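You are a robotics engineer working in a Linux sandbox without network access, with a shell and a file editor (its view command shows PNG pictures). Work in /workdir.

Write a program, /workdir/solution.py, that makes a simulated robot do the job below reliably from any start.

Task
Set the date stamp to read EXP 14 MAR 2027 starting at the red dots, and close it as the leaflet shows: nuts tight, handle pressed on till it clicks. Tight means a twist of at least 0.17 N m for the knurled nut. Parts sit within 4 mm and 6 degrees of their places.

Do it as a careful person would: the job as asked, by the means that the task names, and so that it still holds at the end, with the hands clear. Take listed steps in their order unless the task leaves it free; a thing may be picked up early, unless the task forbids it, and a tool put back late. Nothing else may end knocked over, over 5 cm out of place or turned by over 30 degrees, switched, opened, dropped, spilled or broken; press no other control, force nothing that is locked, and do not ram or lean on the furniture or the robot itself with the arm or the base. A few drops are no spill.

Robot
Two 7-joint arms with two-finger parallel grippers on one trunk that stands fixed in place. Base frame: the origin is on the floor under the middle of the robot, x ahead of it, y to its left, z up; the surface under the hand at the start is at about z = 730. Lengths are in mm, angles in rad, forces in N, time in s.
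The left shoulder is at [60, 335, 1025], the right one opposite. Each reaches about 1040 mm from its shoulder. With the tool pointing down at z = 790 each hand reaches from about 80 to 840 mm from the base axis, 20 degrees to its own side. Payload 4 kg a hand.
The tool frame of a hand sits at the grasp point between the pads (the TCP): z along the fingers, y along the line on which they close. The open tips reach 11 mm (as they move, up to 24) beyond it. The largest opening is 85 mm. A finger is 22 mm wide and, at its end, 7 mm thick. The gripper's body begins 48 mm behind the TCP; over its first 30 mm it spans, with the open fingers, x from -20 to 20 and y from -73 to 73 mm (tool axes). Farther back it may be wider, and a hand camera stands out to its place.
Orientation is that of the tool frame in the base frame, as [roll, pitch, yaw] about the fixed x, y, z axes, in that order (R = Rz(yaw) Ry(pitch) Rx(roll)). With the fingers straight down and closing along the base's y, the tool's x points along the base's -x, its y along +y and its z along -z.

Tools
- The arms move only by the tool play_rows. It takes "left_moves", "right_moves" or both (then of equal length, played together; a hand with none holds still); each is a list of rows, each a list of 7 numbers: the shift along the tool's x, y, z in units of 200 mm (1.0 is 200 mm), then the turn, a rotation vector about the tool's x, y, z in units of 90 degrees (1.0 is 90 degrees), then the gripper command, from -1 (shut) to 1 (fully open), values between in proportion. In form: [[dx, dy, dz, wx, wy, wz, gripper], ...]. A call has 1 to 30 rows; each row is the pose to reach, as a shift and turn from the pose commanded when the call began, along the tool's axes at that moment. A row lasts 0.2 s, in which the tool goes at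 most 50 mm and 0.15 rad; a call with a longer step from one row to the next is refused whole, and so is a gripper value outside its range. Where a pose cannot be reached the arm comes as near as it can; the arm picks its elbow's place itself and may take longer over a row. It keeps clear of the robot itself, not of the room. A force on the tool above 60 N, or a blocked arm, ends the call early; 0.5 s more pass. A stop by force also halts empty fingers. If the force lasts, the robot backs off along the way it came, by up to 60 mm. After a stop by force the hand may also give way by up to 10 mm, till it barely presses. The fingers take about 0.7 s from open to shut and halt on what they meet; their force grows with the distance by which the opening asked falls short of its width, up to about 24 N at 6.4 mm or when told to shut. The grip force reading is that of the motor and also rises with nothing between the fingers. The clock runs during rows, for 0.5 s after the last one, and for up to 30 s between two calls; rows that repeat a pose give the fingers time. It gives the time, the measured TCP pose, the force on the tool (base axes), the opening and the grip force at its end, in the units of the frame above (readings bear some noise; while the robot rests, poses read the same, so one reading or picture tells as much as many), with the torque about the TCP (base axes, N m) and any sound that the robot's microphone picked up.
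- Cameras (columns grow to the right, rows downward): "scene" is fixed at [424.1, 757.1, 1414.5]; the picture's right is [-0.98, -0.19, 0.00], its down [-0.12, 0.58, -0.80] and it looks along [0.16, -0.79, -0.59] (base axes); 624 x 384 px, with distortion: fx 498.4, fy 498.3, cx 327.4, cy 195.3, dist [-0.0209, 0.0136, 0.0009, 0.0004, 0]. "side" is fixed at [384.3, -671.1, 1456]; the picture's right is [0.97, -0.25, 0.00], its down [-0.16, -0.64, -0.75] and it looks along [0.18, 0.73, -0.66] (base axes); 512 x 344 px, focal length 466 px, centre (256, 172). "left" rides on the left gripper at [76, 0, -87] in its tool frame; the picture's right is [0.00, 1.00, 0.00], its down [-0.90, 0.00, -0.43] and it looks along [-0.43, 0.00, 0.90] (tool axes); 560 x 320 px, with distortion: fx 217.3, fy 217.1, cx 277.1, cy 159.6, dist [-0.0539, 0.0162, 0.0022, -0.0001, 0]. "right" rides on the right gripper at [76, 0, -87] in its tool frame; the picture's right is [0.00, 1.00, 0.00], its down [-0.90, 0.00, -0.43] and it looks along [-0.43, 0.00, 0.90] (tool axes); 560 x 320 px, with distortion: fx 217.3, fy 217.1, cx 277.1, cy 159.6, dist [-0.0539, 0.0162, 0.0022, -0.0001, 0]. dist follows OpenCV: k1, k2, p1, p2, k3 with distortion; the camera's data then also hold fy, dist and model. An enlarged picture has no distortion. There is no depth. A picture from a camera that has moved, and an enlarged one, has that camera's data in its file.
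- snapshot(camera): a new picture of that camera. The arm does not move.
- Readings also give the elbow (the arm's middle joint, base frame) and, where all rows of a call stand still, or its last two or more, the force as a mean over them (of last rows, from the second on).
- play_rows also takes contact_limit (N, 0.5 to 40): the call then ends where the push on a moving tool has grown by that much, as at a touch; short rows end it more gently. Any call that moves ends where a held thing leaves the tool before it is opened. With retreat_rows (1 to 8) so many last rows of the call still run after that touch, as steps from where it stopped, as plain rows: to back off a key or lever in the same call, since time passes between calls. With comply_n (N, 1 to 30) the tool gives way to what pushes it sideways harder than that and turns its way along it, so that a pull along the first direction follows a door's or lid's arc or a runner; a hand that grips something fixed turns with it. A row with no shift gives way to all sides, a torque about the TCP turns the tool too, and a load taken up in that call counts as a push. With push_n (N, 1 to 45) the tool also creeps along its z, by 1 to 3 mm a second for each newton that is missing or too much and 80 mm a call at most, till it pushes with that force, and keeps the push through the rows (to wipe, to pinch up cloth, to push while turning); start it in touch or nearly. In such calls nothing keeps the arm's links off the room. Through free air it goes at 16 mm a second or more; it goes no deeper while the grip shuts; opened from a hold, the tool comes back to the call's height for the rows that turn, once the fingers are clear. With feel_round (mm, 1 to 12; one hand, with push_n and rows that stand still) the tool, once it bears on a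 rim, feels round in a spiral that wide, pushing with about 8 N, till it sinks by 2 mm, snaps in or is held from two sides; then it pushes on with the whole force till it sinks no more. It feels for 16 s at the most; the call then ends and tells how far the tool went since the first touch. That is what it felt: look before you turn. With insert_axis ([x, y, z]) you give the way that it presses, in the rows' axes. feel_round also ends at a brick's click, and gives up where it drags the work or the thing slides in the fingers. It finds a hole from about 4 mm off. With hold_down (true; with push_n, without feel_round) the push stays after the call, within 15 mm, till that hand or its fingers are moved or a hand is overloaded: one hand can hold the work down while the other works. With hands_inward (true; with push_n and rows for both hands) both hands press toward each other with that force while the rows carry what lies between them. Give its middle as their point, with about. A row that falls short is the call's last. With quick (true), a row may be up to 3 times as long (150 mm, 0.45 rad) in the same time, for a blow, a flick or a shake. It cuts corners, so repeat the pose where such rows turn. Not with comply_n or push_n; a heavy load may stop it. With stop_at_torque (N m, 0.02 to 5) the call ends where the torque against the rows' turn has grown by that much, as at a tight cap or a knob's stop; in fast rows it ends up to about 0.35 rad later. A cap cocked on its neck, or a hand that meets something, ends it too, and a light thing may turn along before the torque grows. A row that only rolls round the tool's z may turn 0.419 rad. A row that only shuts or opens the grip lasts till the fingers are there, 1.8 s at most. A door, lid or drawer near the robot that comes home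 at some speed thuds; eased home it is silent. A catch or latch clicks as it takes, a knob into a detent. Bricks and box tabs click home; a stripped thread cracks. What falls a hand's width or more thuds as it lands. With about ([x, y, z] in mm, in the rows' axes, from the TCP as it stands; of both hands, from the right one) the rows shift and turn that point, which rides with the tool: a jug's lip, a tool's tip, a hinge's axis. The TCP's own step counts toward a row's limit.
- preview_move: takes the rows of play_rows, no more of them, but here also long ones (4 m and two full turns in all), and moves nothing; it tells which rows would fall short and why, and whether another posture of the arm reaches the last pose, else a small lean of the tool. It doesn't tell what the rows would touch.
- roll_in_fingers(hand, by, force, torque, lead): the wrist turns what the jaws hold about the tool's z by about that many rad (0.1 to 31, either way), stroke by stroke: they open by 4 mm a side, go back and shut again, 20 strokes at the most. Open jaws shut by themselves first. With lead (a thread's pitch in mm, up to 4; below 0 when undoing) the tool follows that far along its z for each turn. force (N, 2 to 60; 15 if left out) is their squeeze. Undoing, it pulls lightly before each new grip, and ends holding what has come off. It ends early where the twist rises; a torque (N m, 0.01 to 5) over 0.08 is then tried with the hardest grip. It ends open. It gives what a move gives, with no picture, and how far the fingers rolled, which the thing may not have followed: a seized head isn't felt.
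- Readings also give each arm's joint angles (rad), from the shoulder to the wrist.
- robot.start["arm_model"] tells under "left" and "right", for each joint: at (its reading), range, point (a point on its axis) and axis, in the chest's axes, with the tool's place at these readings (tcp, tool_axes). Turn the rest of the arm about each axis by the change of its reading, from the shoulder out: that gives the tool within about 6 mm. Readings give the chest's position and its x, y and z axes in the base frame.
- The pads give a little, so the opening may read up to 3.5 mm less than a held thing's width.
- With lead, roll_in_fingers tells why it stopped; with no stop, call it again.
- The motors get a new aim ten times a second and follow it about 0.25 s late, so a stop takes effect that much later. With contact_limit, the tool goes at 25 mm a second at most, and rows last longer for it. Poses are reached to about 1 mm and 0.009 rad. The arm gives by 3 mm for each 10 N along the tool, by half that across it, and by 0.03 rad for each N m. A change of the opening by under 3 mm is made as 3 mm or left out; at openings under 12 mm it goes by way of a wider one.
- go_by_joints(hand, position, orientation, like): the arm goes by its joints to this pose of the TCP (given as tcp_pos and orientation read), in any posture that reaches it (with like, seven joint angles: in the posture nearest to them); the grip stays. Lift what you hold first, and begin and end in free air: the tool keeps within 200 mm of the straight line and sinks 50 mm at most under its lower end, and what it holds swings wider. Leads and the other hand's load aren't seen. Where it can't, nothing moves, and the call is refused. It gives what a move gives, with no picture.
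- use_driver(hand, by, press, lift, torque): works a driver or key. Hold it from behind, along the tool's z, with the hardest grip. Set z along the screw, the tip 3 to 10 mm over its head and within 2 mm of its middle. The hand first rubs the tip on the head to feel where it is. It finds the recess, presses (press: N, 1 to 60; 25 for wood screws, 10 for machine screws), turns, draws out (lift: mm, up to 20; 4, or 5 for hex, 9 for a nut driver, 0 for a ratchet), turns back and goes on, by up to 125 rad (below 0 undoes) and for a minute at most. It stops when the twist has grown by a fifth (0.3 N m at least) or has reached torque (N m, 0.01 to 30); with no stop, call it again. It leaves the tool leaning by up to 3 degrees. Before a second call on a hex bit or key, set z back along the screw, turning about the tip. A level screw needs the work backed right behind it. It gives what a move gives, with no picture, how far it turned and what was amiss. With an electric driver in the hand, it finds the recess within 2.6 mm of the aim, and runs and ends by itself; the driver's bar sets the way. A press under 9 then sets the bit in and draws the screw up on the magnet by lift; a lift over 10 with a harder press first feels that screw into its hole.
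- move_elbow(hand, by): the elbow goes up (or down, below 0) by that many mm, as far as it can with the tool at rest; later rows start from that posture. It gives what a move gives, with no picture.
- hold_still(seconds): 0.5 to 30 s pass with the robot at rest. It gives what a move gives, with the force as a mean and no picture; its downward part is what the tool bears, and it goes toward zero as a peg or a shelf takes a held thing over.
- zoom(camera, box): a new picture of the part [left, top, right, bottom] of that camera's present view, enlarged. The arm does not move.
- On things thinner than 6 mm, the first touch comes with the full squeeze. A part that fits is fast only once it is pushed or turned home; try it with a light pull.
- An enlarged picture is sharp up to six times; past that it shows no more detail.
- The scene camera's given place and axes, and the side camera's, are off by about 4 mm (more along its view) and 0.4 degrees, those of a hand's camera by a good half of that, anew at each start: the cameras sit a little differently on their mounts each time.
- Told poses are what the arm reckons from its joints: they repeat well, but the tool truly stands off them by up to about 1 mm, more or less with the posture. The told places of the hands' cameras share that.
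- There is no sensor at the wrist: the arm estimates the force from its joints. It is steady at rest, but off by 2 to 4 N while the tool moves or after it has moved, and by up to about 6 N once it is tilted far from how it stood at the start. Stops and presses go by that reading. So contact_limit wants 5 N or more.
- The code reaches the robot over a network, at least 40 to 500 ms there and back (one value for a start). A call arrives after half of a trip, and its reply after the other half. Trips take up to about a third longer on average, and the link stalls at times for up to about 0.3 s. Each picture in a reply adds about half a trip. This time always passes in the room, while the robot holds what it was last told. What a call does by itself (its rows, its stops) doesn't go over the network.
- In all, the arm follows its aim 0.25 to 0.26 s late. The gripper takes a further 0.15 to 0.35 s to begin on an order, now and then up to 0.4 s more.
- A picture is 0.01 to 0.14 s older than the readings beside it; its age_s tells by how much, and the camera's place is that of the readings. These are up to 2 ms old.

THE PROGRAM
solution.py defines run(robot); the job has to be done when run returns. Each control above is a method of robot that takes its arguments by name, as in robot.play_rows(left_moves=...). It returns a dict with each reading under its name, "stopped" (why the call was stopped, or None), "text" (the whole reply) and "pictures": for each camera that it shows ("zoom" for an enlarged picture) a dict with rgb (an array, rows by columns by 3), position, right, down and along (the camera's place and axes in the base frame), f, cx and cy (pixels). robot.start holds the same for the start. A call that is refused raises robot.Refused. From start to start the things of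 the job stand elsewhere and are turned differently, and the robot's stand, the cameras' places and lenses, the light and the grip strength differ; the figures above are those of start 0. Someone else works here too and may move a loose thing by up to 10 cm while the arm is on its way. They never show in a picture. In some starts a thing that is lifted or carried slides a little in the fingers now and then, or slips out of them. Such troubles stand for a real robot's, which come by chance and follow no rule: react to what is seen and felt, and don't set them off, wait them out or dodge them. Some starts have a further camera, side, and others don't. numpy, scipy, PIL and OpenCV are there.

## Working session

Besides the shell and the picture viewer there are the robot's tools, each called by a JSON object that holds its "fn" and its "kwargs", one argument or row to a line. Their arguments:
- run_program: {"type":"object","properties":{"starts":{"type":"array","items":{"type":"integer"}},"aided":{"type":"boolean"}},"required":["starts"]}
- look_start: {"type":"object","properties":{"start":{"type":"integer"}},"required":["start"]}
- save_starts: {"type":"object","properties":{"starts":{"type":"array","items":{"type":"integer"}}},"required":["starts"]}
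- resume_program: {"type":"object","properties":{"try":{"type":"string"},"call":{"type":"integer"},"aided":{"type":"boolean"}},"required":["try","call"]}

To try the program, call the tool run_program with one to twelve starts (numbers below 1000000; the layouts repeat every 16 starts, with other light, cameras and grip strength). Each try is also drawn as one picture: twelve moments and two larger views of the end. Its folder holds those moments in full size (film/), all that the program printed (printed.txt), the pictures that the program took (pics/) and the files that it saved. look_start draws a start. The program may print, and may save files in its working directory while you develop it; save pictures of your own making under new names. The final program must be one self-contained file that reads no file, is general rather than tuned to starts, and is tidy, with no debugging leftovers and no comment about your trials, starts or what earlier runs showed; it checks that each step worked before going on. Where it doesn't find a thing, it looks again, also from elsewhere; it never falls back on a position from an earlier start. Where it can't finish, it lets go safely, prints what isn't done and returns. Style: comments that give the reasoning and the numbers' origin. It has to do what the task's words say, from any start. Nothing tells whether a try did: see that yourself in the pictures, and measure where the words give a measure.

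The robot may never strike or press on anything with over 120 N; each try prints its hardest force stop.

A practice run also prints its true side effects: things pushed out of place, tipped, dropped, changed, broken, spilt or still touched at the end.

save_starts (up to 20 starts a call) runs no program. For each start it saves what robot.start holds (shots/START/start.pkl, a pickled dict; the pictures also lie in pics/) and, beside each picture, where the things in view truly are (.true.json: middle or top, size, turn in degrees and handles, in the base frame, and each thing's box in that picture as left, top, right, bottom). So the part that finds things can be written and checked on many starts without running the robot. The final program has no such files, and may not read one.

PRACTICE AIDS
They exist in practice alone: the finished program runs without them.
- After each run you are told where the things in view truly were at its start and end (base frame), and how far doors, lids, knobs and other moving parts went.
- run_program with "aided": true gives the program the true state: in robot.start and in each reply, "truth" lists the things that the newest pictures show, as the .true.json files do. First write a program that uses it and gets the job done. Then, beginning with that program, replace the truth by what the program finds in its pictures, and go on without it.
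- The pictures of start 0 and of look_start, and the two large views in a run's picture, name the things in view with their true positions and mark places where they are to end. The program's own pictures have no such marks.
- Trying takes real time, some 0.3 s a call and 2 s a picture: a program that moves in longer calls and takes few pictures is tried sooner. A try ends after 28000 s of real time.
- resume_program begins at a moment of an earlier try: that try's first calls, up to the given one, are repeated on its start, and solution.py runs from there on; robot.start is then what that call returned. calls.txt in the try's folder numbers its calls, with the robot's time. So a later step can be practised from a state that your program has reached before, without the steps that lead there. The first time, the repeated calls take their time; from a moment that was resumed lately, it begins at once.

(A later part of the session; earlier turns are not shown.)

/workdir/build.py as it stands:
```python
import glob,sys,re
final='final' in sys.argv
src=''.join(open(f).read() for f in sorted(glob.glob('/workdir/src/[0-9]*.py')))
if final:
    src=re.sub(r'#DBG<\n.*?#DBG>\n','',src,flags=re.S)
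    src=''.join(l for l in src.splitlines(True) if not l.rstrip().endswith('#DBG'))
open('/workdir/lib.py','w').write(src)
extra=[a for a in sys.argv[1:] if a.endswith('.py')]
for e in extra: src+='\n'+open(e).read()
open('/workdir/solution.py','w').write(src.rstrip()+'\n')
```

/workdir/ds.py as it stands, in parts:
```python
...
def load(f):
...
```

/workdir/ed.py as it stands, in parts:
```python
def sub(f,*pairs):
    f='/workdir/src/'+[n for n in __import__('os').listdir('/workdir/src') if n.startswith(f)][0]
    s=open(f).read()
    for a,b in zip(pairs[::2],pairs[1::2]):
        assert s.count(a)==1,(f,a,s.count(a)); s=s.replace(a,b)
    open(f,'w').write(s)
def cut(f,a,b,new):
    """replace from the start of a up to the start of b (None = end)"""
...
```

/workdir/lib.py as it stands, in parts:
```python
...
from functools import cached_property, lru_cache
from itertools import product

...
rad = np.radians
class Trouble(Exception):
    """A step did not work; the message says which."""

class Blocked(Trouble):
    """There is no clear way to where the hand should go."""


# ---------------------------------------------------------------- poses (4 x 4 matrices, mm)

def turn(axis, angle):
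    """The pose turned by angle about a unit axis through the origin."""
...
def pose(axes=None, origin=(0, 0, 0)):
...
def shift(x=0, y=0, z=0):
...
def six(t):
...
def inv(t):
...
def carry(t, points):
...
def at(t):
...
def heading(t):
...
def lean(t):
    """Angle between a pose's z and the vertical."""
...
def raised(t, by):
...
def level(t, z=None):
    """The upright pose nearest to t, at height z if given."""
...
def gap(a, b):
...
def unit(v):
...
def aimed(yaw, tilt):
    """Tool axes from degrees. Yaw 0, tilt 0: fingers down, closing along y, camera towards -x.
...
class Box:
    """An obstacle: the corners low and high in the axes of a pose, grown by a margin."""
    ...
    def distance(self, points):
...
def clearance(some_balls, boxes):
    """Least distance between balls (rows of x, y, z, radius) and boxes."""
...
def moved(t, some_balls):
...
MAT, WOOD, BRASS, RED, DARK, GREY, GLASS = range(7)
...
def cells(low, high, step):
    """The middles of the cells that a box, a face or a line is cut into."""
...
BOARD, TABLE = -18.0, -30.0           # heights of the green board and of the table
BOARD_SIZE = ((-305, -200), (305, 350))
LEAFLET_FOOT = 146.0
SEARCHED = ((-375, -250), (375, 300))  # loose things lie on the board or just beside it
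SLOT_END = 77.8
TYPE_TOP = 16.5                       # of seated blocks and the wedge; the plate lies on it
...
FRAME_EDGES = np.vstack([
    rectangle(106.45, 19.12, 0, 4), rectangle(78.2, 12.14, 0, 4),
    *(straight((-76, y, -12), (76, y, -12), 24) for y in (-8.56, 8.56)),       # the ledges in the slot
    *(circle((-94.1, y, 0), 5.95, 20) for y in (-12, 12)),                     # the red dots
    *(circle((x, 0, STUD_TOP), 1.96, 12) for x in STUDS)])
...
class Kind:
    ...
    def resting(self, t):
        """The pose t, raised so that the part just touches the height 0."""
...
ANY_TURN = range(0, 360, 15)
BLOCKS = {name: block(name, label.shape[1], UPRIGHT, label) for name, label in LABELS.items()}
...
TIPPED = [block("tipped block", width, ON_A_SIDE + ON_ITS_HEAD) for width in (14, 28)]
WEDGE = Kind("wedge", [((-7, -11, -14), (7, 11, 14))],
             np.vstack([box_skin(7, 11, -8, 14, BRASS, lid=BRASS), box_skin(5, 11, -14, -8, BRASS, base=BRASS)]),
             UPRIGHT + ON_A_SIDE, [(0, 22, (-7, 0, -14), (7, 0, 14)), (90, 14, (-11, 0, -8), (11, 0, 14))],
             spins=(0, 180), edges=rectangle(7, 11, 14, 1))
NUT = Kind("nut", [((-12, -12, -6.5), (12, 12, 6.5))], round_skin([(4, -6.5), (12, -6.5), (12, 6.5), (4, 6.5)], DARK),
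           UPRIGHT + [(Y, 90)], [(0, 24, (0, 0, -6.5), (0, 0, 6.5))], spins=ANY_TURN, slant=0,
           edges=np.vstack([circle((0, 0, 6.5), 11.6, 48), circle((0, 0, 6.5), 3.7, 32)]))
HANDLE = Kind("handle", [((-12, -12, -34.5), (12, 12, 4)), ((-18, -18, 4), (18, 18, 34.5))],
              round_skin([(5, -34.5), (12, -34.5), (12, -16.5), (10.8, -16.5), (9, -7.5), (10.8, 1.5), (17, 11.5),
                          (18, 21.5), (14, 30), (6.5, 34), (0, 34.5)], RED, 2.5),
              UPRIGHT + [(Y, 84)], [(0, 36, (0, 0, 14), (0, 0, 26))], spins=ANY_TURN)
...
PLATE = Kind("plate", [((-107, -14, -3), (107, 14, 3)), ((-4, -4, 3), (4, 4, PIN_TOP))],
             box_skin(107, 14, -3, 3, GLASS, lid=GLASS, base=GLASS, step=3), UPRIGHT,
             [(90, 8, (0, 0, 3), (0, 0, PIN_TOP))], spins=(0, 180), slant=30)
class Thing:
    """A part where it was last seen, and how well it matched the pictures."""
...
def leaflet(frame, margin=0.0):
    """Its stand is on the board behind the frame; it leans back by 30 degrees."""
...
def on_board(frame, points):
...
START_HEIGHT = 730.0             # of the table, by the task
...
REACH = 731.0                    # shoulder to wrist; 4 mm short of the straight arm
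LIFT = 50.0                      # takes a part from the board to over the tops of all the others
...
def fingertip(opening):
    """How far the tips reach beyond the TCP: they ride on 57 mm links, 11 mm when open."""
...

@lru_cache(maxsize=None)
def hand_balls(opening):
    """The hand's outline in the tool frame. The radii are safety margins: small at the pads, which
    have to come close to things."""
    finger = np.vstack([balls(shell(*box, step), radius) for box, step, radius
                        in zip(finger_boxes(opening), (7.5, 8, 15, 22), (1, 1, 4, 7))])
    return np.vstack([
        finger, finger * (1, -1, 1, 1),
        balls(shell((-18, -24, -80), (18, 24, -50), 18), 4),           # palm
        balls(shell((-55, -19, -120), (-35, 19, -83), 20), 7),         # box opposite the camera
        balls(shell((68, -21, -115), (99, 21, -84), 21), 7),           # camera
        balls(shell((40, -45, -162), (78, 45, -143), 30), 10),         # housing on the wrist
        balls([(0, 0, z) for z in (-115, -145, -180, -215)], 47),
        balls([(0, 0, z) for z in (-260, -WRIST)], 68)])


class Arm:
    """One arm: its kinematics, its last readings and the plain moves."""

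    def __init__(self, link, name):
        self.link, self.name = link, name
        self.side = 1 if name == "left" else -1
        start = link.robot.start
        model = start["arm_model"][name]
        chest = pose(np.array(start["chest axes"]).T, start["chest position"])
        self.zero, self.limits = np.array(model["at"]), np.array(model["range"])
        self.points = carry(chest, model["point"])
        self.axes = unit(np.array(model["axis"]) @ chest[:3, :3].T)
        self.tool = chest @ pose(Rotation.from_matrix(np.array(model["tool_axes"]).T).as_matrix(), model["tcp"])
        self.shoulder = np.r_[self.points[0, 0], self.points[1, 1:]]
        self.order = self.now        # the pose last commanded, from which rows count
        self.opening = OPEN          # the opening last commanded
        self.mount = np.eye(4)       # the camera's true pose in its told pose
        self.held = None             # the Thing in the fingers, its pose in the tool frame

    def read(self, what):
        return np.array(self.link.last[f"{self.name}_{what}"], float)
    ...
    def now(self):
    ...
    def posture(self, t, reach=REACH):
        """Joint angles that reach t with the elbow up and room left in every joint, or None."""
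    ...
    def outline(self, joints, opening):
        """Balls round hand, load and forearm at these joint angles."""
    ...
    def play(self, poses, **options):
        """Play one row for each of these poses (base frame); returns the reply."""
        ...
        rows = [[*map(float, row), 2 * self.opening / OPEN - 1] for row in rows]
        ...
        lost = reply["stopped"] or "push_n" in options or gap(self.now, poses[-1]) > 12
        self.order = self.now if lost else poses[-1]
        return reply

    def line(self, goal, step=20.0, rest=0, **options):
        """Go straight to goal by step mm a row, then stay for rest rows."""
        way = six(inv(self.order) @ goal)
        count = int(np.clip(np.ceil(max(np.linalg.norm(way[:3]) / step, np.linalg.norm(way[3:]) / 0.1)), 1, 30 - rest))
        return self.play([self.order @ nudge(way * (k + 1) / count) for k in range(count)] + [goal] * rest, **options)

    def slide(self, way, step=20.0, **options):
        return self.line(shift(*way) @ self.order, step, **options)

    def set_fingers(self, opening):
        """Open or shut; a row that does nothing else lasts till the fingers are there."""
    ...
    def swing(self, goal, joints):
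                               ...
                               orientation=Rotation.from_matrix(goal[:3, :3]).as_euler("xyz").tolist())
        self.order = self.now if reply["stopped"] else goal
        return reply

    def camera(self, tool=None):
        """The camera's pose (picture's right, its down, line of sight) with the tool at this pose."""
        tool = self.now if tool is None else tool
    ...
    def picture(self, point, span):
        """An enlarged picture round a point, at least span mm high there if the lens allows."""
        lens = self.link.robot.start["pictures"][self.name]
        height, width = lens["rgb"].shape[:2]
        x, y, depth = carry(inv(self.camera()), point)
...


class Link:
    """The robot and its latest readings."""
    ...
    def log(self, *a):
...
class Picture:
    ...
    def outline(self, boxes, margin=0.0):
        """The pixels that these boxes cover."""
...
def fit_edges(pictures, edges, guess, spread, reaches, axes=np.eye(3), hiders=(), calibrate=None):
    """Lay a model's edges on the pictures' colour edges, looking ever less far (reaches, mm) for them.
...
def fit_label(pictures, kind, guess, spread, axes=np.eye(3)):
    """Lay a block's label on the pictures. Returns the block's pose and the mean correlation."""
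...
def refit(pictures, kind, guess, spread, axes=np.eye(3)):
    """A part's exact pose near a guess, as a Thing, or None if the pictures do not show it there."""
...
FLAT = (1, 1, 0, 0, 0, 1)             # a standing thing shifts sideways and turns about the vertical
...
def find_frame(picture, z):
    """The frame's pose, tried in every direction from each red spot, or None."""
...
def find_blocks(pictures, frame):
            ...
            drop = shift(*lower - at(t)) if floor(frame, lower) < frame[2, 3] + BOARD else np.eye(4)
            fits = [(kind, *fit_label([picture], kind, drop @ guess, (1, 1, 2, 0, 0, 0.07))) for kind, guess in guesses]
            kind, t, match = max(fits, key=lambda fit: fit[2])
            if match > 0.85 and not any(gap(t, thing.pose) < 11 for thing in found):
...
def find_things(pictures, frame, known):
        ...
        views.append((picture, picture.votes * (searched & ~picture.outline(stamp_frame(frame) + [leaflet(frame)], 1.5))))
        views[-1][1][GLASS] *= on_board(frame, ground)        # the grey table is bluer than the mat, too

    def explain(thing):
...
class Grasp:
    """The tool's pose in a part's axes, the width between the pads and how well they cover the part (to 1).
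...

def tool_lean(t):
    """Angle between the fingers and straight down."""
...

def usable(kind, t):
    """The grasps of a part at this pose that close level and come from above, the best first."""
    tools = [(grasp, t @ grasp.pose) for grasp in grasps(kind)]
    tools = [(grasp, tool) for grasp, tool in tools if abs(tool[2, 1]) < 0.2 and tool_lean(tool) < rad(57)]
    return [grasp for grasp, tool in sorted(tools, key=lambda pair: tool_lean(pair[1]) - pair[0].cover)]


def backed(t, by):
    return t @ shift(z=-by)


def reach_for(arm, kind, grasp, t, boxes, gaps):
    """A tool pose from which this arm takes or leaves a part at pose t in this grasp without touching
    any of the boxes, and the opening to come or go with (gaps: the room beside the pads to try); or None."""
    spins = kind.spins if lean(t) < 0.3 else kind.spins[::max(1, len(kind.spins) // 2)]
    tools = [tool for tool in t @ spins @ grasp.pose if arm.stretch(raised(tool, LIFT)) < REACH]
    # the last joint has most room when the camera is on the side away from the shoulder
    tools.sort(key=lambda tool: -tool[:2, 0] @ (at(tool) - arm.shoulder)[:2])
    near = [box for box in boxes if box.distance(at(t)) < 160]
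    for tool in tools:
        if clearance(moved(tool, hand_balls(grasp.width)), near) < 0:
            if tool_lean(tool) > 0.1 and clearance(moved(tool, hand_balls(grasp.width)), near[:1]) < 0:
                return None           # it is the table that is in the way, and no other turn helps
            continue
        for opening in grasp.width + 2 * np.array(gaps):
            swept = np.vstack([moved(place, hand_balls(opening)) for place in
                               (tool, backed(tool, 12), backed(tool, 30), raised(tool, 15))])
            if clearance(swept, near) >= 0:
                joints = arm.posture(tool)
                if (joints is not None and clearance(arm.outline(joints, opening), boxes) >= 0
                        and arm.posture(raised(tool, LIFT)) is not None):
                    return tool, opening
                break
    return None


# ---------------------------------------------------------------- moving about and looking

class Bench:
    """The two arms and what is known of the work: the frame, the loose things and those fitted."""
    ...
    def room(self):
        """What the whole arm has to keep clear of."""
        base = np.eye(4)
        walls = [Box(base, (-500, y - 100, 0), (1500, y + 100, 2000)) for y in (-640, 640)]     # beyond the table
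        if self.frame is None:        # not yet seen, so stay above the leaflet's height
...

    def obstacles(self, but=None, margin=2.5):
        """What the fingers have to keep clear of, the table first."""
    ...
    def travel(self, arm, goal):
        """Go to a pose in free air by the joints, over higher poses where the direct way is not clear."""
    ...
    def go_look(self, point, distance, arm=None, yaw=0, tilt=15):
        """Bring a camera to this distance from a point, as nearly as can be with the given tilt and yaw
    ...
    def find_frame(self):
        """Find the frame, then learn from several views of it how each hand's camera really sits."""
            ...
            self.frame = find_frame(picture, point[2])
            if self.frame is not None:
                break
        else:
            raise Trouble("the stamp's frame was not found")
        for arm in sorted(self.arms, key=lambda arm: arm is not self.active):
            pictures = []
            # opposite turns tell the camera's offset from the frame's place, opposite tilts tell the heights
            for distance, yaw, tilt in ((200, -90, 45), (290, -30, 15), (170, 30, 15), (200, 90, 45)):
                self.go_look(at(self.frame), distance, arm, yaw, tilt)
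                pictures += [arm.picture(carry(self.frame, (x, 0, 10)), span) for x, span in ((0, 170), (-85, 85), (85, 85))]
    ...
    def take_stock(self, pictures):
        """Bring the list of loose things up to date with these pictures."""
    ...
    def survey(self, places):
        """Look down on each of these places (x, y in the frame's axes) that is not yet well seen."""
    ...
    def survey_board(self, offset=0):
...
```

```bash
cd /workdir; python3 - <<'E'
from ed import *
sub('10','''class Blocked(Trouble):
    """There is no clear way to where the hand should go."""
''','''class Blocked(Trouble):
    """There is no clear way to where the hand should go."""


class Missed(Trouble):
    """A part is not where it should be, on the board or in the fingers. The step can be tried again."""
''')
sub('30','''        self.shoulder = np.r_[self.points[0, 0], self.points[1, 1:]]
''','''        self.shoulder = np.r_[self.points[0, 0], self.points[1, 1:]]
        self.lens = {key: start["pictures"][name][key] for key in ("f", "cx", "cy", "rgb")}
        self.start = self.now
''','''        lens = self.link.robot.start["pictures"][self.name]
''','''        lens = self.lens
''','''        self.held = None             # the Thing in the fingers, its pose in the tool frame
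''','''        self.held = None             # the Thing in the fingers, its pose in the tool frame
        self.grasp = None            # the Grasp it was taken in
''','''        self.order = self.now if lost else poses[-1]
        return reply
''','''        self.order = self.now if lost else poses[-1]
        self.check_hold()
        return reply

    def check_hold(self):
        # the pads give by up to 3.5 mm
        if self.held and self.width < self.grasp.width - 4:
            raise Missed(f"the {self.held.kind.name} left the fingers")
''','''    def slide(self''','''    def steer(self, goal, step=20.0, **options):
        """Like line, but making up for what the last move missed by. Friction keeps the tool up to
        1.5 mm off its order, and steadily so while it moves one way."""
        return self.line(goal @ inv(self.now) @ self.order, step, **options)

    def slide(self''','''        self.order = self.now if reply["stopped"] else goal
        return reply
''','''        self.order = self.now if reply["stopped"] else goal
        self.check_hold()
        if reply["stopped"]:
            raise Missed(f"the {self.name} arm was stopped on its way")
''')
cut('70','''        base = np.eye(4)
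''','''    def obstacles''','''        if self.frame is not None:
            return [Box(self.frame, (-1500, WALL, -800), (1500, WALL + 200, 1200)), leaflet(self.frame, 6)]
        # nothing is seen yet: stay above the leaflet's height, and go out no farther than to park or turn round
        left, right = (max(540, abs(arm.start[1, 3]) + 170) for arm in self.arms)
        return [Box(np.eye(4), *corners) for corners in (((150, -900, 0), (1500, 900, START_HEIGHT + 280)),
                                                         ((-500, left, 0), (1500, 1500, 2000)),
                                                         ((-500, -1500, 0), (1500, -right, 2000)))]

''')
sub('20','''LEAFLET_FOOT = 146.0
''','''LEAFLET_FOOT = 146.0
WALL = 510.0                          # behind the table
''')
sub('50','''            fits = [(kind, *fit_label([picture], kind, drop @ guess, (1, 1, 2, 0, 0, 0.07))) for kind, guess in guesses]
''','''            fits = [(kind, *fit_label([picture], kind, drop @ guess, (1, 1, 0, 0, 0, 0.07))) for kind, guess in guesses]
''','''        views[-1][1][GLASS] *= on_board(frame, ground)        # the grey table is bluer than the mat, too
''','''        views[-1][1][GLASS] *= on_board(frame, ground)        # the grey table is bluer than the mat, too
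''')
cut('60','''@lru_cache(maxsize=None)
def grasps''','''def tool_lean''','''@lru_cache(maxsize=None)
def grasps(kind):
    """The grasps of a kind: from all round each closing line, more or less deep and off the middle."""
    result, itself = [], Thing(kind, np.eye(4)).boxes()
    angles = [0, 180] + [sign * angle for angle in (4, 10, 20, 30, 45, 60, 75, 90, 105, 120, 135, 150) for sign in (1, -1)]
    for side, (spin, width, low, high) in enumerate(kind.sides):
        touch, is_line, tip = cells(low, high, 1), low[0] == high[0], fingertip(width)
        for flip, angle, aside, deep in product((0,) if len(kind.spins) > 1 else (0, 180), angles,
                                                (0, -5.5, 5.5), (-5, -2, 1, 3.5, 7, 12)):
            t = shift(*touch.mean(0)) @ aimed(flip, angle) @ shift(aside, 0, deep - tip)
            x, _, z = carry(inv(t), touch).T
            # 10 mm of a line or 200 mm^2 of a face under the pad hold a part well
            cover = min(1, np.sum((np.abs(x) < 11) & (z < tip - 0.5)) / (10 if is_line else 200))
            fits = side == 0 and abs(angle) <= kind.slant and not (is_line and aside)
            t = turn(Z, rad(spin)) @ t
            if cover > 0.55 and clearance(moved(t, hand_balls(width + 4)), itself) > 0.5:
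                result.append(Grasp(t, width, cover - abs(aside) / 50, fits))
    return result


''')
cut('60','''def backed''',None,'''def backed(t, by):
    return t @ shift(z=-by)


def hover(tool):
    """Where the hand waits before it takes a part and after it has left one."""
    return raised(backed(tool, 20), LIFT - 20)


def reach_for(arm, kind, grasp, t, boxes, gaps, lift=LIFT):
    """A tool pose from which this arm takes or leaves a part at pose t in this grasp without touching
    any of the boxes, and the opening to come or go with (gaps: the room beside the pads to try); or None."""
    spins = kind.spins if lean(t) < 0.3 else kind.spins[::max(1, len(kind.spins) // 2)]
    tools = [tool for tool in t @ spins @ grasp.pose if arm.stretch(raised(tool, lift)) < REACH]
    # the last joint has most room when the camera is on the side away from the shoulder
    tools.sort(key=lambda tool: -tool[:2, 0] @ (at(tool) - arm.shoulder)[:2])
    near = [box for box in boxes if box.distance(at(t)) < 160]
    for tool in tools:
        if clearance(moved(tool, hand_balls(grasp.width)), near) < 0:
            if tool_lean(tool) > 0.1 and clearance(moved(tool, hand_balls(grasp.width)), near[:1]) < 0:
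                return None           # it is the table that is in the way, and no other turn helps
            continue
        for opening in grasp.width + 2 * np.array(gaps):
            swept = np.vstack([moved(place, hand_balls(opening)) for place in
                               (tool, backed(tool, 10), backed(tool, 20), raised(tool, 15))])
            if clearance(swept, near) >= 0:
                postures = [arm.posture(place) for place in (tool, raised(tool, lift), raised(hover(tool), lift - LIFT))]
                if all(joints is not None for joints in postures) and clearance(arm.outline(postures[0], opening), boxes) >= 0:
                    return tool, opening
                break
    return None
''')
sub('20','spins=ANY_TURN, slant=0,','spins=ANY_TURN, slant=4,')
E
cat > src/80_handling.py <<'E'


# ---------------------------------------------------------------- taking parts and putting them down

PICK_GAPS = (8, 5.5, 3.5)        # room beside each pad on the way to a part, the most that neighbours allow
LEAVE_GAPS = (4,)
TOUCH = 8.0                      # N; the force reading is off by up to 6 N


class Handler(Bench):
    """Gets a loose part into the fingers, in a grasp in which it can be fitted."""

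    def __init__(self, robot):
        super().__init__(robot)
        self.lost_at = None           # where a part was last seen before it went missing

    def by_turn(self):
        """The arms, the one that is at work first."""
        return sorted(self.arms, key=lambda arm: arm is not self.active)

    def choose(self, kind):
        """The handiest loose part of a kind, searched for ever more widely if none is known."""
        for search in range(4):
            known = [thing for thing in self.things if thing.kind is kind]
            # a label that is nowhere to be seen must be on a block that has tipped over
            known = known or [thing for thing in self.things if thing.kind in TIPPED and kind.label is not None
                              and thing.kind.half[0] == kind.half[0] and self.lost_at is None]
            if known:
                self.lost_at = None
                return min(known, key=lambda thing: (not on_board(self.frame, at(thing.pose)), gap(thing.pose, self.frame)))
            if self.lost_at is not None:
                place, self.lost_at = carry(inv(self.frame), self.lost_at)[:2], None
                self.survey(np.clip(place + [(0, 0), (-70, 60), (-70, -60), (70, -60), (70, 60)], (-330, -200), (330, 110)))
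            else:
                self.survey_board(20 * search - 30)
        raise Trouble(f"no {kind.name} was found")

    def miss(self, thing, why):
        """Strike a part off the list, to be looked for again."""
        self.things = [other for other in self.things if other is not thing]
        self.lost_at = at(thing.pose)
        return Missed(f"the {thing.kind.name} {why}")

    def inspect(self, thing):
        """Look at a part and its neighbours from close by. Returns the part as it is now."""
        point, size = at(thing.pose), thing.kind.half.max()
        found = self.take_stock([self.go_look(point, 190 + 1.5 * size).picture(point, 130 + size)])
        near = [new for new in found if gap(new.pose, thing.pose) < 20]
        if not near:
            raise self.miss(thing, "is not where it was")
        return min(near, key=lambda new: gap(new.pose, thing.pose))

    def fit_for(self, arm, kind, grasp, goal):
        """The tool's pose and opening with which this arm can fit a part in this grasp, or None."""
        return grasp.fits and reach_for(arm, kind, grasp, goal, self.obstacles(margin=0), LEAVE_GAPS, LIFT if kind is not NUT else 40)

    def ways_to_take(self, thing, choices, but):
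        """The ways (arm, grasp, tool pose, opening) in which a part can be taken, out of pairs of arm and grasp."""
        boxes = self.obstacles(but)
        for arm, grasp in choices:
            reach = reach_for(arm, thing.kind, grasp, thing.pose, boxes, PICK_GAPS)
            if reach:
                yield arm, grasp, *reach

    def spots(self, thing):
        """Free places on the board in front of the frame or beside it, those with room all round first."""
        places = carry(self.frame, cells((-250, -170, BOARD), (250, 90, BOARD), 20))
        boxes = self.obstacles(thing)[2:]
        room = np.min([box.distance(places + 10 * Z) for box in boxes], 0)
        stretch = np.max([np.linalg.norm((places - arm.shoulder)[:, :2], axis=1) for arm in self.arms], 0)
        cost = 6 * np.maximum(0, 65 - room) + np.abs(stretch - 600) + 0.3 * np.linalg.norm(places - at(self.frame), axis=1)
        chosen = []
        for k in np.argsort(cost):
            if room[k] > 38 and all(np.linalg.norm(places[k] - other) > 55 for other in chosen):
                chosen.append(places[k])
        return chosen[:8]

    def restage(self, thing, fitting):
        """How to take a part and put it down so that it stands, or stands better for the fitting grasps:
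        the way to take it and the tool's pose and opening to leave it with. A part on its head goes on
        its side first."""
        kind, boxes = thing.kind, self.obstacles(thing)
        rests = [kind.resting(turn(axis, rad(angle))) for axis in (X, Y) for angle in ((90, -90) if lean(thing.pose) > 2.4 else (0,))]
        choices = [(arm, grasp) for grasp in usable(kind, thing.pose) for arm in self.by_turn()
                   if any(grasp in usable(kind, rest) for rest in rests)]
        ways = list(islice(self.ways_to_take(thing, choices, thing), 24))
        for spot in self.spots(thing):
            poses = [shift(*spot) @ turn(Z, heading(self.frame) + rad(angle)) @ rest for angle in range(0, 360, 45) for rest in rests]
            poses = [t for t in poses[::1 if lean(thing.pose) > 2.4 else 2]
                     if fitting is None or next(self.ways_to_take(Thing(kind, t), fitting, thing), None)]
            for way, t in product(ways, poses):
                arm, grasp = way[:2]
                if tool_lean(t @ grasp.pose) < rad(57) and abs((t @ grasp.pose)[2, 1]) < 0.2:
                    reach = reach_for(arm, kind, grasp, t, boxes, PICK_GAPS)
                    if reach:
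                        return way, reach
        raise Trouble(f"the {kind.name} cannot be taken where it is")

    def fetch(self, kind, goal):
        """Take a part of this kind so that it can be fitted at the pose goal. Returns the arm."""
        fitting = [(arm, grasp) for grasp in usable(kind, goal) for arm in self.by_turn() if self.fit_for(arm, kind, grasp, goal)]
        if not fitting:
            raise Trouble(f"the {kind.name}'s place is out of reach")
        for _ in range(5):
            thing = self.inspect(self.choose(kind))
            if thing.kind is not kind and thing.kind not in TIPPED:
                continue
            standing = thing.kind is kind and lean(thing.pose) < 0.2
            way = next(self.ways_to_take(thing, fitting, thing), None) if standing else None
            if way:
                self.pick(thing, *way)
                return way[0]
            way, leave = self.restage(thing, fitting if thing.kind is kind else None)
            self.pick(thing, *way)
            self.put_down(way[0], *leave)
        raise Missed(f"the {kind.name} could not be got into the right grasp")

    def close_up(self, arm, kind, t):
        return arm.picture(at(t), max(70, 1.4 * kind.half[0]))

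    def pick(self, thing, arm, grasp, tool, opening):
        """Take a part. It is looked at before each move towards it, since someone may shift it."""
        kind = thing.kind
        self.link.log("pick", kind.name, arm.name, at(thing.pose).round(1), at(tool).round(1), np.degrees([heading(tool), tool_lean(tool)]).round(), opening, (six(grasp.pose)[:3]).round(1))  #DBG
        arm.set_fingers(opening)
        self.travel(arm, hover(tool))
        for down in (False, True):
            seen = refit([self.close_up(arm, kind, thing.pose)], kind, thing.pose, np.multiply(FLAT, (2, 2, 0, 0, 0, 1 / kind.half.max())))
            self.link.log("seen", seen and ((at(seen.pose) - at(thing.pose)).round(2), round(np.degrees(six(seen.pose @ inv(thing.pose))[5]), 2), round(seen.match, 2)))  #DBG
            if seen is None or gap(seen.pose, thing.pose) > (3.5 if down else 7):
                raise self.miss(thing, "has moved")
            # a round part's turn does not matter
            spin = inv(seen.pose) @ pose(thing.pose[:3, :3], at(seen.pose)) if len(kind.spins) > 2 and lean(thing.pose) < 0.3 else np.eye(4)
            tool, thing.pose = seen.pose @ spin @ inv(thing.pose) @ tool, seen.pose @ spin
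            if not down:
                arm.steer(backed(tool, 20), 15)
                if arm.steer(tool, 5, contact_limit=TOUCH)["stopped"]:
                    raise self.miss(thing, "cannot be reached: the fingers touch something")
        if gap(tool, arm.now) > 1:
            arm.steer(tool)
        if abs(arm.set_fingers(0) - grasp.width) > 4:
            raise self.miss(thing, "is not between the pads as it should be")
        self.things.remove(thing)
        # the pads centre the part between them and square it up
        off = carry(inv(arm.now), at(tool)) * (1, 0, 1)
        arm.held, arm.grasp = Thing(kind, shift(*off) @ inv(grasp.pose)), grasp
        self.close_up(arm, kind, thing.pose)  #DBG
        arm.slide(LIFT * Z, 12)

    def see_held(self, arm, picture):
        """Measure how the part sits in the fingers now: it may have slid along the pads or turned between them."""
        kind, tool = arm.held.kind, arm.now
        axes = np.c_[unit(np.cross(tool[:3, 1], Z)), tool[:3, 1], Z]
        seen = refit([picture], kind, tool @ arm.held.pose, (2, 0.3, 2, 0.004, 0.06, 0.03 if kind is PLATE else 0.004), axes)
        self.link.log("held", seen and (((at(seen.pose) - at(tool @ arm.held.pose)) @ axes).round(2), np.degrees(six(seen.pose @ inv(tool @ arm.held.pose))[3:] @ axes).round(2), round(seen.match, 2)))  #DBG
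        if seen is None:
            raise Missed(f"the {kind.name} does not sit in the fingers as it should")
        arm.held.pose = inv(tool) @ seen.pose

    def put_down(self, arm, tool, opening):
        """Put the held part down where it would be with the tool at this pose."""
        kind, place = arm.held.kind, tool @ inv(arm.grasp.pose)
        self.link.log("put", at(place).round(1), np.degrees([heading(tool), tool_lean(tool)]).round())  #DBG
        self.travel(arm, raised(tool, LIFT))
        self.see_held(arm, self.close_up(arm, kind, arm.now @ arm.held.pose))
        tool = place @ inv(arm.held.pose)
        arm.steer(raised(tool, 12), 12)
        if arm.steer(raised(tool, -2), 4, contact_limit=TOUCH)["stopped"]:
            arm.slide(0.5 * Z)
        self.things.append(Thing(kind, place))
        self.let_go(arm, opening)

    def let_go(self, arm, opening, lift=LIFT):
        arm.held = None
        arm.set_fingers(opening)
        start = arm.order
        arm.play([backed(start, 8), backed(start, 20), raised(hover(start), lift - LIFT)])
E
cat > src/90_job.py <<'E'


# ---------------------------------------------------------------- the job

TEXT = ["EXP", "1", "4", "MAR", "2", "0", "2", "7"]


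class Job(Handler):
    """The leaflet's steps."""

    def line_up(self, arm, goal, lift=LIFT):
        """Bring the held part over its place and measure part and frame in one picture, so that the
        camera's errors cancel. Returns the tool's pose that puts the part there, and the opening to leave it."""
        kind = arm.held.kind
        tool, opening = self.fit_for(arm, kind, arm.grasp, goal)
        self.travel(arm, raised(tool, lift))
        self.see_held(arm, self.close_up(arm, kind, arm.now @ arm.held.pose))
        picture = arm.picture(at(goal), 130)
        hiders = [box for thing in self.fitted + [Thing(kind, arm.now @ arm.held.pose)] for box in thing.boxes()]
        frame, share = fit_edges([picture], FRAME_EDGES, self.frame, (1, 1, 0, 0, 0, 0.003), (2, 1.2, 0.8), hiders=hiders)
        change = frame @ inv(self.frame) if share > 0.5 else np.eye(4)
        self.link.log("local", (carry(change, at(goal)) - at(goal)).round(2), round(np.degrees(heading(change)), 2), round(share, 2))  #DBG
        return change @ tool @ inv(arm.grasp.pose) @ inv(arm.held.pose), opening

    def set_type(self, arm, goal):
        """Lower a block into the slot a little short of its place, then slide it up to its neighbour."""
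        tool, opening = self.line_up(arm, goal)
        along, across = self.frame[:3, 0], self.frame[:3, 1]
        entry = shift(*3.5 * along) @ tool if arm.held.kind is not WEDGE else tool
        for height in (34, 22, 14.5) if arm.held.kind is not WEDGE else (38, 33, 30):
            arm.steer(raised(entry, height), 8)
        arm.steer(raised(entry, -1), 4, contact_limit=TOUCH)
        self.link.log("seat", (inv(self.frame)[:3, :3] @ (at(arm.now) - at(entry))).round(2))  #DBG
        if arm.now[2, 3] - tool[2, 3] > 2.5:
            raise Trouble("on the rail")
        arm.line(raised(tool, 0.3) @ inv(arm.now) @ arm.order if False else shift(*(at(tool) - at(entry)) - 0.3 * along + 0.8 * Z) @ arm.order, 2)
        self.link.log("slid", (inv(self.frame)[:3, :3] @ (at(arm.now) - at(tool))).round(2))  #DBG
        kind, t = arm.held.kind, arm.now @ arm.held.pose
        self.let_go(arm, opening)
        seen = refit([self.close_up(arm, kind, t)], kind, t, (2, 0.5, 1, 0.01, 0.03, 0.01), self.frame[:3, :3])
        self.link.log("check", seen and ((inv(goal) @ seen.pose)[:3, 3].round(2), round(seen.match, 2)))  #DBG
        self.fitted.append(Thing(kind, goal))

    def back_off(self):
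        """After a miss: get the hand up and empty."""
        arm = self.active
        if arm.held:
            self.lost_at = carry(arm.now, at(arm.held.pose))
        arm.held = None
        arm.set_fingers(max(arm.opening, 40))
        arm.slide(30 * Z)

    def step(self, kind, place, fit):
        goal = self.frame @ shift(*place)
        for _ in range(6):
            try:
                return fit(self.fetch(kind, goal), goal)
            except Missed as miss:
                print(f"Trying again: {miss}.")
                self.link.log("MISSED", miss)  #DBG
                self.back_off()
        raise Trouble(f"the {kind.name} could not be fitted")

    def steps(self):
        end = -SLOT_END
        for name in TEXT:
            half = BLOCKS[name].half[0]
            yield BLOCKS[name], (end + half + 0.3, 0, 0), self.set_type
            end += 2 * half
        yield WEDGE, ((end + SLOT_END) / 2, 0, TYPE_TOP - 14), self.set_type
#DBG<

    def checkpoint(self, done):
        import pickle
        robot, logf = self.link.robot, self.link.logf
        self.link.robot = self.link.logf = None
        names = {id(k): n for n, k in KINDS.items()}
        state = dict(done=done, calls=self.link.calls, frame=self.frame, active=self.active and self.active.name,
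                     arms=[{k: v for k, v in vars(a).items() if k not in ("link", "held", "grasp")} for a in self.arms],
                     things=[(names[id(t.kind)], t.pose) for t in self.things], fitted=[(names[id(t.kind)], t.pose) for t in self.fitted])
        pickle.dump(state, open(f"ck{done:02d}.pkl", "wb"))
        self.link.robot, self.link.logf = robot, logf
        self.link.log(f"== done {done} at call {self.link.calls}")


KINDS = {**BLOCKS, "t14": TIPPED[0], "t28": TIPPED[1], "wedge": WEDGE, "nut": NUT, "handle": HANDLE, "plate": PLATE}


def restore(robot, file=None):
    import pickle, glob
    if file is None:      # the checkpoint whose hands stand where the robot's do
        def far(f):
            s = pickle.load(open(f, "rb"))
            return sum(np.linalg.norm(at(a["order"]) - robot.start[a["name"] + "_tcp_pos"]) for a in s["arms"])
        file = min([f for r in open("/workdir/resume.txt").read().split() for f in glob.glob(f"/workdir/runs/{r}/ck*.pkl")], key=far)
    s = pickle.load(open(file, "rb"))
    job = Job.__new__(Job)
    job.link = Link(robot)
    job.link.calls = s["calls"]
    job.arms = []
    for a in s["arms"]:
        arm = Arm.__new__(Arm)
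        vars(arm).update(a, link=job.link, held=None, grasp=None)
        job.arms.append(arm)
    job.frame, job.lost_at = s["frame"], None
    job.active = next((a for a in job.arms if a.name == s["active"]), None)
    job.things, job.fitted = ([Thing(KINDS[n], t) for n, t in s[k]] for k in ("things", "fitted"))
    job.link.log("restored", file)
    return job, s["done"]
#DBG>


def run(robot):
    if robot.start["clock"] > 0:
        job, done = restore(robot)
    else:
        job, done = Job(robot), 0
        job.find_frame()
        job.survey_board()
        job.checkpoint(0)
    for k, step in enumerate(job.steps()):
        if k >= done:
            job.step(*step)
            job.checkpoint(k + 1)
E
python3 - <<'E'
import sys; sys.path.insert(0,'/workdir')
from ed import *
sub('00','from itertools import product','from itertools import islice, product')
E
python3 build.py; cat > t11.py <<'E'
# offline planning test on truth
import lib,fake,json,sys,time,numpy as np
from lib import *
NAMES={'expiry':'EXP','figure one':'1','figure four':'4','march':'MAR','figure two':'2','figure zero':'0','figure seven':'7','figure five':'5','figure three':'3','may':'MAY'}
def setup(n):
    j=Job(fake.FR(n)); T={}
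    for cam in ('scene','side','left','right'):
        for t in json.load(open(f'shots/{n}/pics/000_{cam}.true.json'))['things']: T[(t['name'],tuple(t['centre']))]=t
    for t in T.values():
        P=shift(*t['centre'])@turn(Z,rad(t.get('yaw',0))); nm=t['name']
        if nm=='stamp frame': j.frame=level(P,760)
        elif 'type block' in nm:
            k=[v for k,v in NAMES.items() if nm.startswith(k)][0]
            if t['tilt']<5: j.things.append(Thing(BLOCKS[k],raised(P,0.5)))
            else: j.things.append(Thing(TIPPED[0],P@turn(X,rad(t['tilt']))))
        elif 'wedge' in nm: j.things.append(Thing(WEDGE,P))
        elif 'nut' in nm: j.things.append(Thing(NUT,raised(P,0.5)))
        elif 'plate' in nm: j.things.append(Thing(PLATE,level(P,745)))
        elif 'handle' in nm: j.things.append(Thing(HANDLE,shift(*t['centre'][:2],742)@turn(Z,rad(t['yaw']))@HANDLE.rests[1]))
    return j
if __name__=='__main__':
  for n in map(int,sys.argv[1:]):
    j=setup(n); out=[]; t0=time.time()
    steps=list(j.steps())
    if len(steps)<10: steps+=[(PLATE,(0,0,19.5),None),(NUT,(-94,0,29),None),(NUT,(94,0,29),None),(HANDLE,(0,0,57),None)]
    for kind,place,_ in steps:
        goal=j.frame@shift(*place); j.survey_board=lambda *a:None
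        try:
            th=j.choose(kind)
            fitting=j.fitting(kind,goal,th) if hasattr(j,'fitting') else [(a,g) for g in usable(kind,goal) for a in j.by_turn() if j.fit_for(a,kind,g,goal)]
            way=next(j.ways_to_take(th,fitting,th),None) if th.kind is kind and lean(th.pose)<0.2 else None
            s=''
            if not way:
                way,leave=j.restage(th,fitting if th.kind is kind else None); s=f'>{np.degrees(tool_lean(leave[0])):.0f}'
            j.active=way[0]
            out.append(f"{kind.name[:3]}:{way[0].name[0]}{np.degrees(tool_lean(way[2])):.0f}{s}/{(way[3]-way[1].width)/2:g}"+('' if fitting else '!NOFIT'))
            j.things.remove(th)
        except Trouble as e: out.append(f'{kind.name}:[{e}]')
        j.fitted.append(Thing(kind,goal))
    print(n,*out,f'{time.time()-t0:.0f}s',flush=True)
E
python3 t11.py 0 1 2 3 4 5 6 7 8 9 10 11 12 13 14 15
```

```text
Traceback (most recent call last):
  File "/workdir/t11.py", line 27, in <module>
    goal=j.frame@shift(*place); j.survey_board=lambda *a:None
         ~~~~~~~^~~~~~~~~~~~~~
ValueError: matmul: Input operand 0 does not have enough dimensions (has 0, gufunc core with signature (n?,k),(k,m?)->(n?,m?) requires 1)
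```

```bash
cd /workdir; python3 - <<'E'
import json
for n in (0,2,3):
  for cam in ('scene','side','left','right'):
    print(n,cam,[t['name'][:14] for t in json.load(open(f'shots/{n}/pics/000_{cam}.true.json'))['things']].__len__(), [ (t['centre'],t['yaw']) for t in json.load(open(f'shots/{n}/pics/000_{cam}.true.json'))['things'] if 'frame' in t['name']])
print({t['name'] for n in range(16) for cam in ('scene','side','left','right') for t in json.load(open(f'shots/{n}/pics/000_{cam}.true.json'))['things']})
E
```

```text
0 scene 16 []
0 side 16 []
0 left 16 []
0 right 16 []
2 scene 16 []
2 side 16 []
2 left 16 []
2 right 16 []
3 scene 16 [([575.0, 45.0, 772.0], 0.0)]
3 side 16 [([575.0, 45.0, 772.0], 0.0)]
3 left 16 [([575.0, 45.0, 772.0], 0.0)]
3 right 16 [([575.0, 45.0, 772.0], 0.0)]
{'figure five type block', 'figure four type block', 'stamp frame', 'figure zero type block', 'figure three type block', 'expiry type block', 'leaflet', 'green work board', 'figure two type block', 'figure one type block', 'stamp handle', 'knurled nut', 'may type block', 'clear back plate', 'march type block', 'brass wedge', 'figure seven type block'}
```

```bash
cd /workdir; python3 - <<'E'
s=open('t11.py').read()
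s=s.replace("    return j\n","    j.frame=shift(*FR[n%16][:2],760)@turn(Z,rad(FR[n%16][2]))\n    return j\n").replace("def setup","FR={n:v for ns,v in (((0,2,10,15),(695,25,-90)),((1,6,9,14),(695,75,-90)),((3,4,11),(575,45,0)),((5,7,8),(695,-25,-90)),((12,),(625,-5,0)),((13,),(695,-125,-90))) for n in ns}\ndef setup")
open('t11.py','w').write(s)
E
python3 t11.py 0 1 2 3 4 5 6 7 8 9 10 11 12 13 14 15
```

```text
0 EXP:r20/8 1:r0>0/8 4:r0>0/8 MAR:l0/8 2:l0/8 0:l0>0/8 2:r0/8 7:l0>0/8 wed:l0>0/8 pla:l10/8 nut:l10>10/8 nut:l4>4/8 handle:[the handle cannot be taken where it is] 93s
1 EXP:l0/8 1:l0/8 4:l4>4/8 MAR:l0/8 2:l0/8 0:l0/8 2:l10>10/8 7:l0/8 wed:l4/8 pla:l10/8 nut:l0/8 nut:l4/8 handle:[the handle cannot be taken where it is] 46s
2 EXP:l10/8 1:l0/8 4:l0/8 MAR:l0/8 2:l0/8 0:r0/8 2:l6>45/8 7:l10>10/8 wed:r4/8 pla:r10/8 nut:l0/8 nut:l10>10/8 handle:[the handle cannot be taken where it is] 40s
3 EXP:l4/8 1:l0/8 4:l0/8 MAR:l0/8 2:r0/8 0:r0/8 2:r0/8 7:r0/8 wed:r4/8 pla:r0/8 nut:r0/8 nut:r0/8 handle:[the handle cannot be taken where it is] 9s
4 EXP:r10/8 1:r0/8 4:r0>0/8 MAR:r0/8 2:r0/8 0:l0/8 2:l10>10/8 7:l0/8 wed:r4/8 pla:r0/8 nut:r0/8 nut:r0/8 han:r39>45/8 46s
5 EXP:l0>0/8 1:l0/3.5 4:l0/8 MAR:l4/8 2:r0/8 0:r0>0/8 2:r0/8 7:r0/8 wed:r4/8 pla:r20/8 nut:l0/8 nut:l0>0/8 handle:[the handle cannot be taken where it is] 48s
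6 EXP:l0/8 1:l0/8 4:l0/8 MAR:l0/8 2:l0/5.5 0:l0/8 2:r4/8 7:l0/8 wed:r0/8 pla:l10/8 nut:l4/8 nut:l4/8 han:r39>45/8 6s
7 EXP:l0/8 1:l0/8 4:l10>10/8 MAR:r0/8 2:r0/8 0:r0>0/8 2:r0/8 7:l0>0/8 wed:l0>0/8 pla:l20/8 nut:l4/8 nut:l0>0/8 han:l39>45/8 67s
8 EXP:l4/8 1:l0/8 4:l45>45/8 MAR:l10>10/8 2:r0/8 0:r0/8 2:r4/8 7:l0>0/8 wed:r4/8 pla:r20/8 nut:l0/8 nut:l4>4/8 handle:[the handle cannot be taken where it is] 56s
9 EXP:r0>0/8 1:l0/8 4:r0>0/8 MAR:l0/8 2:l0/8 0:l0/8 2:l0/8 7:l0/8 wed:r0/8 pla:l10/8 nut:l0/8 nut:l4/8 han:r39>45/8 46s
10 EXP:r20/8 1:l0/8 4:r0>0/8 MAR:l0/8 2:l0/8 0:r0/8 2:l0>0/8 7:l0>0/8 wed:r4/8 pla:l20/8 nut:l0/8 nut:l10>10/8 han:r39>45/8 62s
11 EXP:l0/8 1:l0/8 4:l0/8 MAR:l0/8 2:l0/8 0:l0/8 2:r0/8 7:r0/8 wed:r30>30/8 pla:r0/8 nut:r0/8 nut:r0/8 han:l39>45/8 13s
12 EXP:r0/3.5 1:r0/8 4:r0/8 MAR:r0/8 2:r0/8 0:r0/8 2:l30>30/8 7:l0/8 wed:r20>20/8 pla:r0/8 nut:r0/8 nut:r4/8 han:r39>45/8 30s
Still running in the background as job /tmp/bash_jobs.1000/5b681dc25d20 (pid 3068).
```

```bash
cd /workdir; kill -- -$(cat /tmp/bash_jobs.1000/5b681dc25d20/pid) 2>/dev/null; python3 - <<'E'
from ed import *
cut('80','    def fit_for','    def spots','''    def fit_for(self, arm, kind, grasp, goal):
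        """The tool's pose and opening with which this arm can fit a part in this grasp, or None."""
        return reach_for(arm, kind, grasp, goal, self.obstacles(margin=0), LEAVE_GAPS)

    def holds(self, kind, t, *others):
        """The pairs of arm and grasp that suit a part at pose t and, if any are given, at one of the other poses."""
        also = {grasp for other in others for grasp in usable(kind, other)}
        return [(arm, grasp) for grasp in usable(kind, t) if grasp in also or not others for arm in self.by_turn()]

    def ways_to_take(self, thing, holds, t=None):
        """Those of the holds (arm, grasp) in which a part can be taken, where it is or at the pose t,
        each with the tool's pose and the opening."""
        boxes = self.obstacles(thing)
        for arm, grasp in holds:
            reach = reach_for(arm, thing.kind, grasp, thing.pose if t is None else t, boxes, PICK_GAPS)
            if reach:
                yield arm, grasp, *reach

''')
cut('80','    def restage','    def close_up','''    def restage(self, thing, rests, wanted):
        """How to take a part and put it down elsewhere, lying in one of the ways rests, so that it can then be
        taken in one of the holds wanted. Returns the way to take it and the way to leave it, or None."""
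        ways = list(islice(self.ways_to_take(thing, self.holds(thing.kind, thing.pose, *rests)), 12))
        for spot, angle, rest in product(self.spots(thing) if ways else [], range(0, 360, 45), rests):
            t = shift(*spot) @ turn(Z, heading(self.frame) + rad(angle)) @ rest
            suited = [way for way in ways if way[1] in usable(thing.kind, rest)]
            leave = next(self.ways_to_take(thing, [way[:2] for way in suited], t), None)
            if leave and (wanted is None or any(self.ways_to_take(thing, wanted, t))):
                return next(way for way in suited if way[:2] == leave[:2]), leave[2:]
        return None

    def plan(self, thing, fitting):
        """The next move with a part: the way to take it and, unless it can go straight into the stamp, to leave it.
        fitting: the holds in which it could be fitted; None if the part is not yet known by its label."""
        kind = thing.kind
        if lean(thing.pose) < 0.2:
            way = next(self.ways_to_take(thing, fitting), None)
            move = (way, None) if way else self.restage(thing, [kind.resting(np.eye(4))], fitting)
        else:
            # A quarter turn takes a grasp that leans by 45 degrees, so a part on its head goes on its side first.
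            turns = [turn(axis, rad(angle)) for axis in (X, Y) for angle in (90, -90)] if lean(thing.pose) > 2.4 else [np.eye(4)]
            rests = [kind.resting(t) for t in turns]
            # if the hand cannot lean that way here, the part is first moved as it lies
            move = (self.restage(thing, rests, fitting if len(rests) == 1 else None)
                    or self.restage(thing, [kind.resting(pose(thing.pose[:3, :3]))], self.holds(kind, thing.pose, *rests)))
        if move is None:
            raise Trouble(f"the {kind.name} cannot be taken where it is")
        return move

    def fetch(self, kind, goal):
        """Take a part of this kind so that it can be fitted at the pose goal. Returns the arm."""
        fitting = [(arm, grasp) for arm, grasp in self.holds(kind, goal) if grasp.fits and self.fit_for(arm, kind, grasp, goal)]
        if not fitting:
            raise Trouble(f"the {kind.name}'s place is out of reach")
        for _ in range(6):
            thing = self.inspect(self.choose(kind))
            if thing.kind is kind or thing.kind in TIPPED:
                way, leave = self.plan(thing, fitting if thing.kind is kind else None)
                self.pick(thing, *way)
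                if leave is None:
                    return way[0]
                self.put_down(way[0], *leave)
        raise Missed(f"the {kind.name} could not be got into the right grasp")

''')
cut('60','def usable','def backed','''def usable(kind, t):
    """The grasps of a part at this pose that close level and come from above, the best first."""
    return usable_with(kind, tuple(t[2, :3].round(3)))


@lru_cache(maxsize=256)
def usable_with(kind, up):
    leans = {grasp: np.arccos(np.clip(-grasp.pose[:3, 2] @ up, -1, 1)) for grasp in grasps(kind)
             if abs(grasp.pose[:3, 1] @ up) < 0.2}
    return sorted((grasp for grasp in leans if leans[grasp] < rad(57)), key=lambda grasp: leans[grasp] - grasp.cover)


''')
s=open('t11.py').read()
i=s.index('            fitting=j.fit'); k=s.index('            j.active=way')
s=s[:i]+'''            fitting=[(a,g) for a,g in j.holds(kind,goal) if g.fits and j.fit_for(a,kind,g,goal)]
            s=''
            for it in range(4):
                way,leave=j.plan(th,fitting if th.kind is kind else None)
                s+=f"{way[0].name[0]}{np.degrees(tool_lean(way[2])):.0f}"+(f"/{(way[3]-way[1].width)/2:g}" if way[3]-way[1].width<16 else '')
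                if not leave: break
                s+=f'>{np.degrees(tool_lean(leave[0])):.0f},'; th.pose=leave[0]@inv(way[1].pose); j.active=way[0]
                if lean(th.pose)<0.2: th.kind=kind
'''+s[k:]
s=s.replace('''{way[0].name[0]}{np.degrees(tool_lean(way[2])):.0f}{s}/{(way[3]-way[1].width)/2:g}"+''','''{s}"+''')
open('t11.py','w').write(s)
E
python3 build.py; python3 -m cProfile -s cumtime t11.py 0 | head -30 | cut -c1-190
```

```text
0 EXP:r20 1:r0>0,l0 4:r0>0,l0 MAR:l0 2:l0 0:l0>0,r0 2:r0 7:l0>0,r0 wed:l0>0,r4 pla:l10 nut:l10>10,l0 nut:l4>4,r0 han:r21>21,l39>45,l0 11s
         8908782 function calls (8892555 primitive calls) in 12.125 seconds

   Ordered by: cumulative time

   ncalls  tottime  percall  cumtime  percall filename:lineno(function)
    511/1    0.005    0.000   12.128   12.128 {built-in method builtins.exec}
        1    0.005    0.005   12.128   12.128 t11.py:1(<module>)
     5142    0.131    0.000    7.539    0.001 lib.py:1047(reach_for)
     4184    0.020    0.000    6.890    0.002 lib.py:1284(fit_for)
   232383    2.180    0.000    5.864    0.000 lib.py:118(distance)
    21230    0.012    0.000    4.609    0.000 lib.py:123(clearance)
    50543    0.030    0.000    4.602    0.000 {built-in method builtins.min}
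   115810    0.175    0.000    4.572    0.000 lib.py:125(<genexpr>)
   595923    2.899    0.000    2.899    0.000 {method 'reduce' of 'numpy.ufunc' objects}
       24    0.004    0.000    2.492    0.104 lib.py:1288(holds)
      145    0.000    0.000    2.477    0.017 lib.py:1026(usable)
       12    0.064    0.005    2.476    0.206 lib.py:1031(usable_with)
       11    0.219    0.020    2.343    0.213 lib.py:1001(grasps)
       22    0.000    0.000    2.086    0.095 lib.py:1327(plan)
      180    0.001    0.000    2.013    0.011 lib.py:1293(ways_to_take)
   235022    0.087    0.000    1.929    0.000 {method 'max' of 'numpy.ndarray' objects}
       10    0.001    0.000    1.858    0.186 lib.py:1315(restage)
   235022    0.051    0.000    1.842    0.000 _methods.py:41(_amax)
   266724    0.742    0.000    1.799    0.000 _linalg.py:2623(norm)
       71    0.003    0.000    1.731    0.024 __init__.py:1(<module>)
     4243    0.027    0.000    1.346    0.000 lib.py:1093(obstacles)
     1137    0.110    0.000    1.171    0.001 lib.py:452(posture)
   114502    0.815    0.000    1.128    0.000 lib.py:114(__init__)
    88023    0.577    0.000    1.067    0.000 lib.py:28(turn)
```

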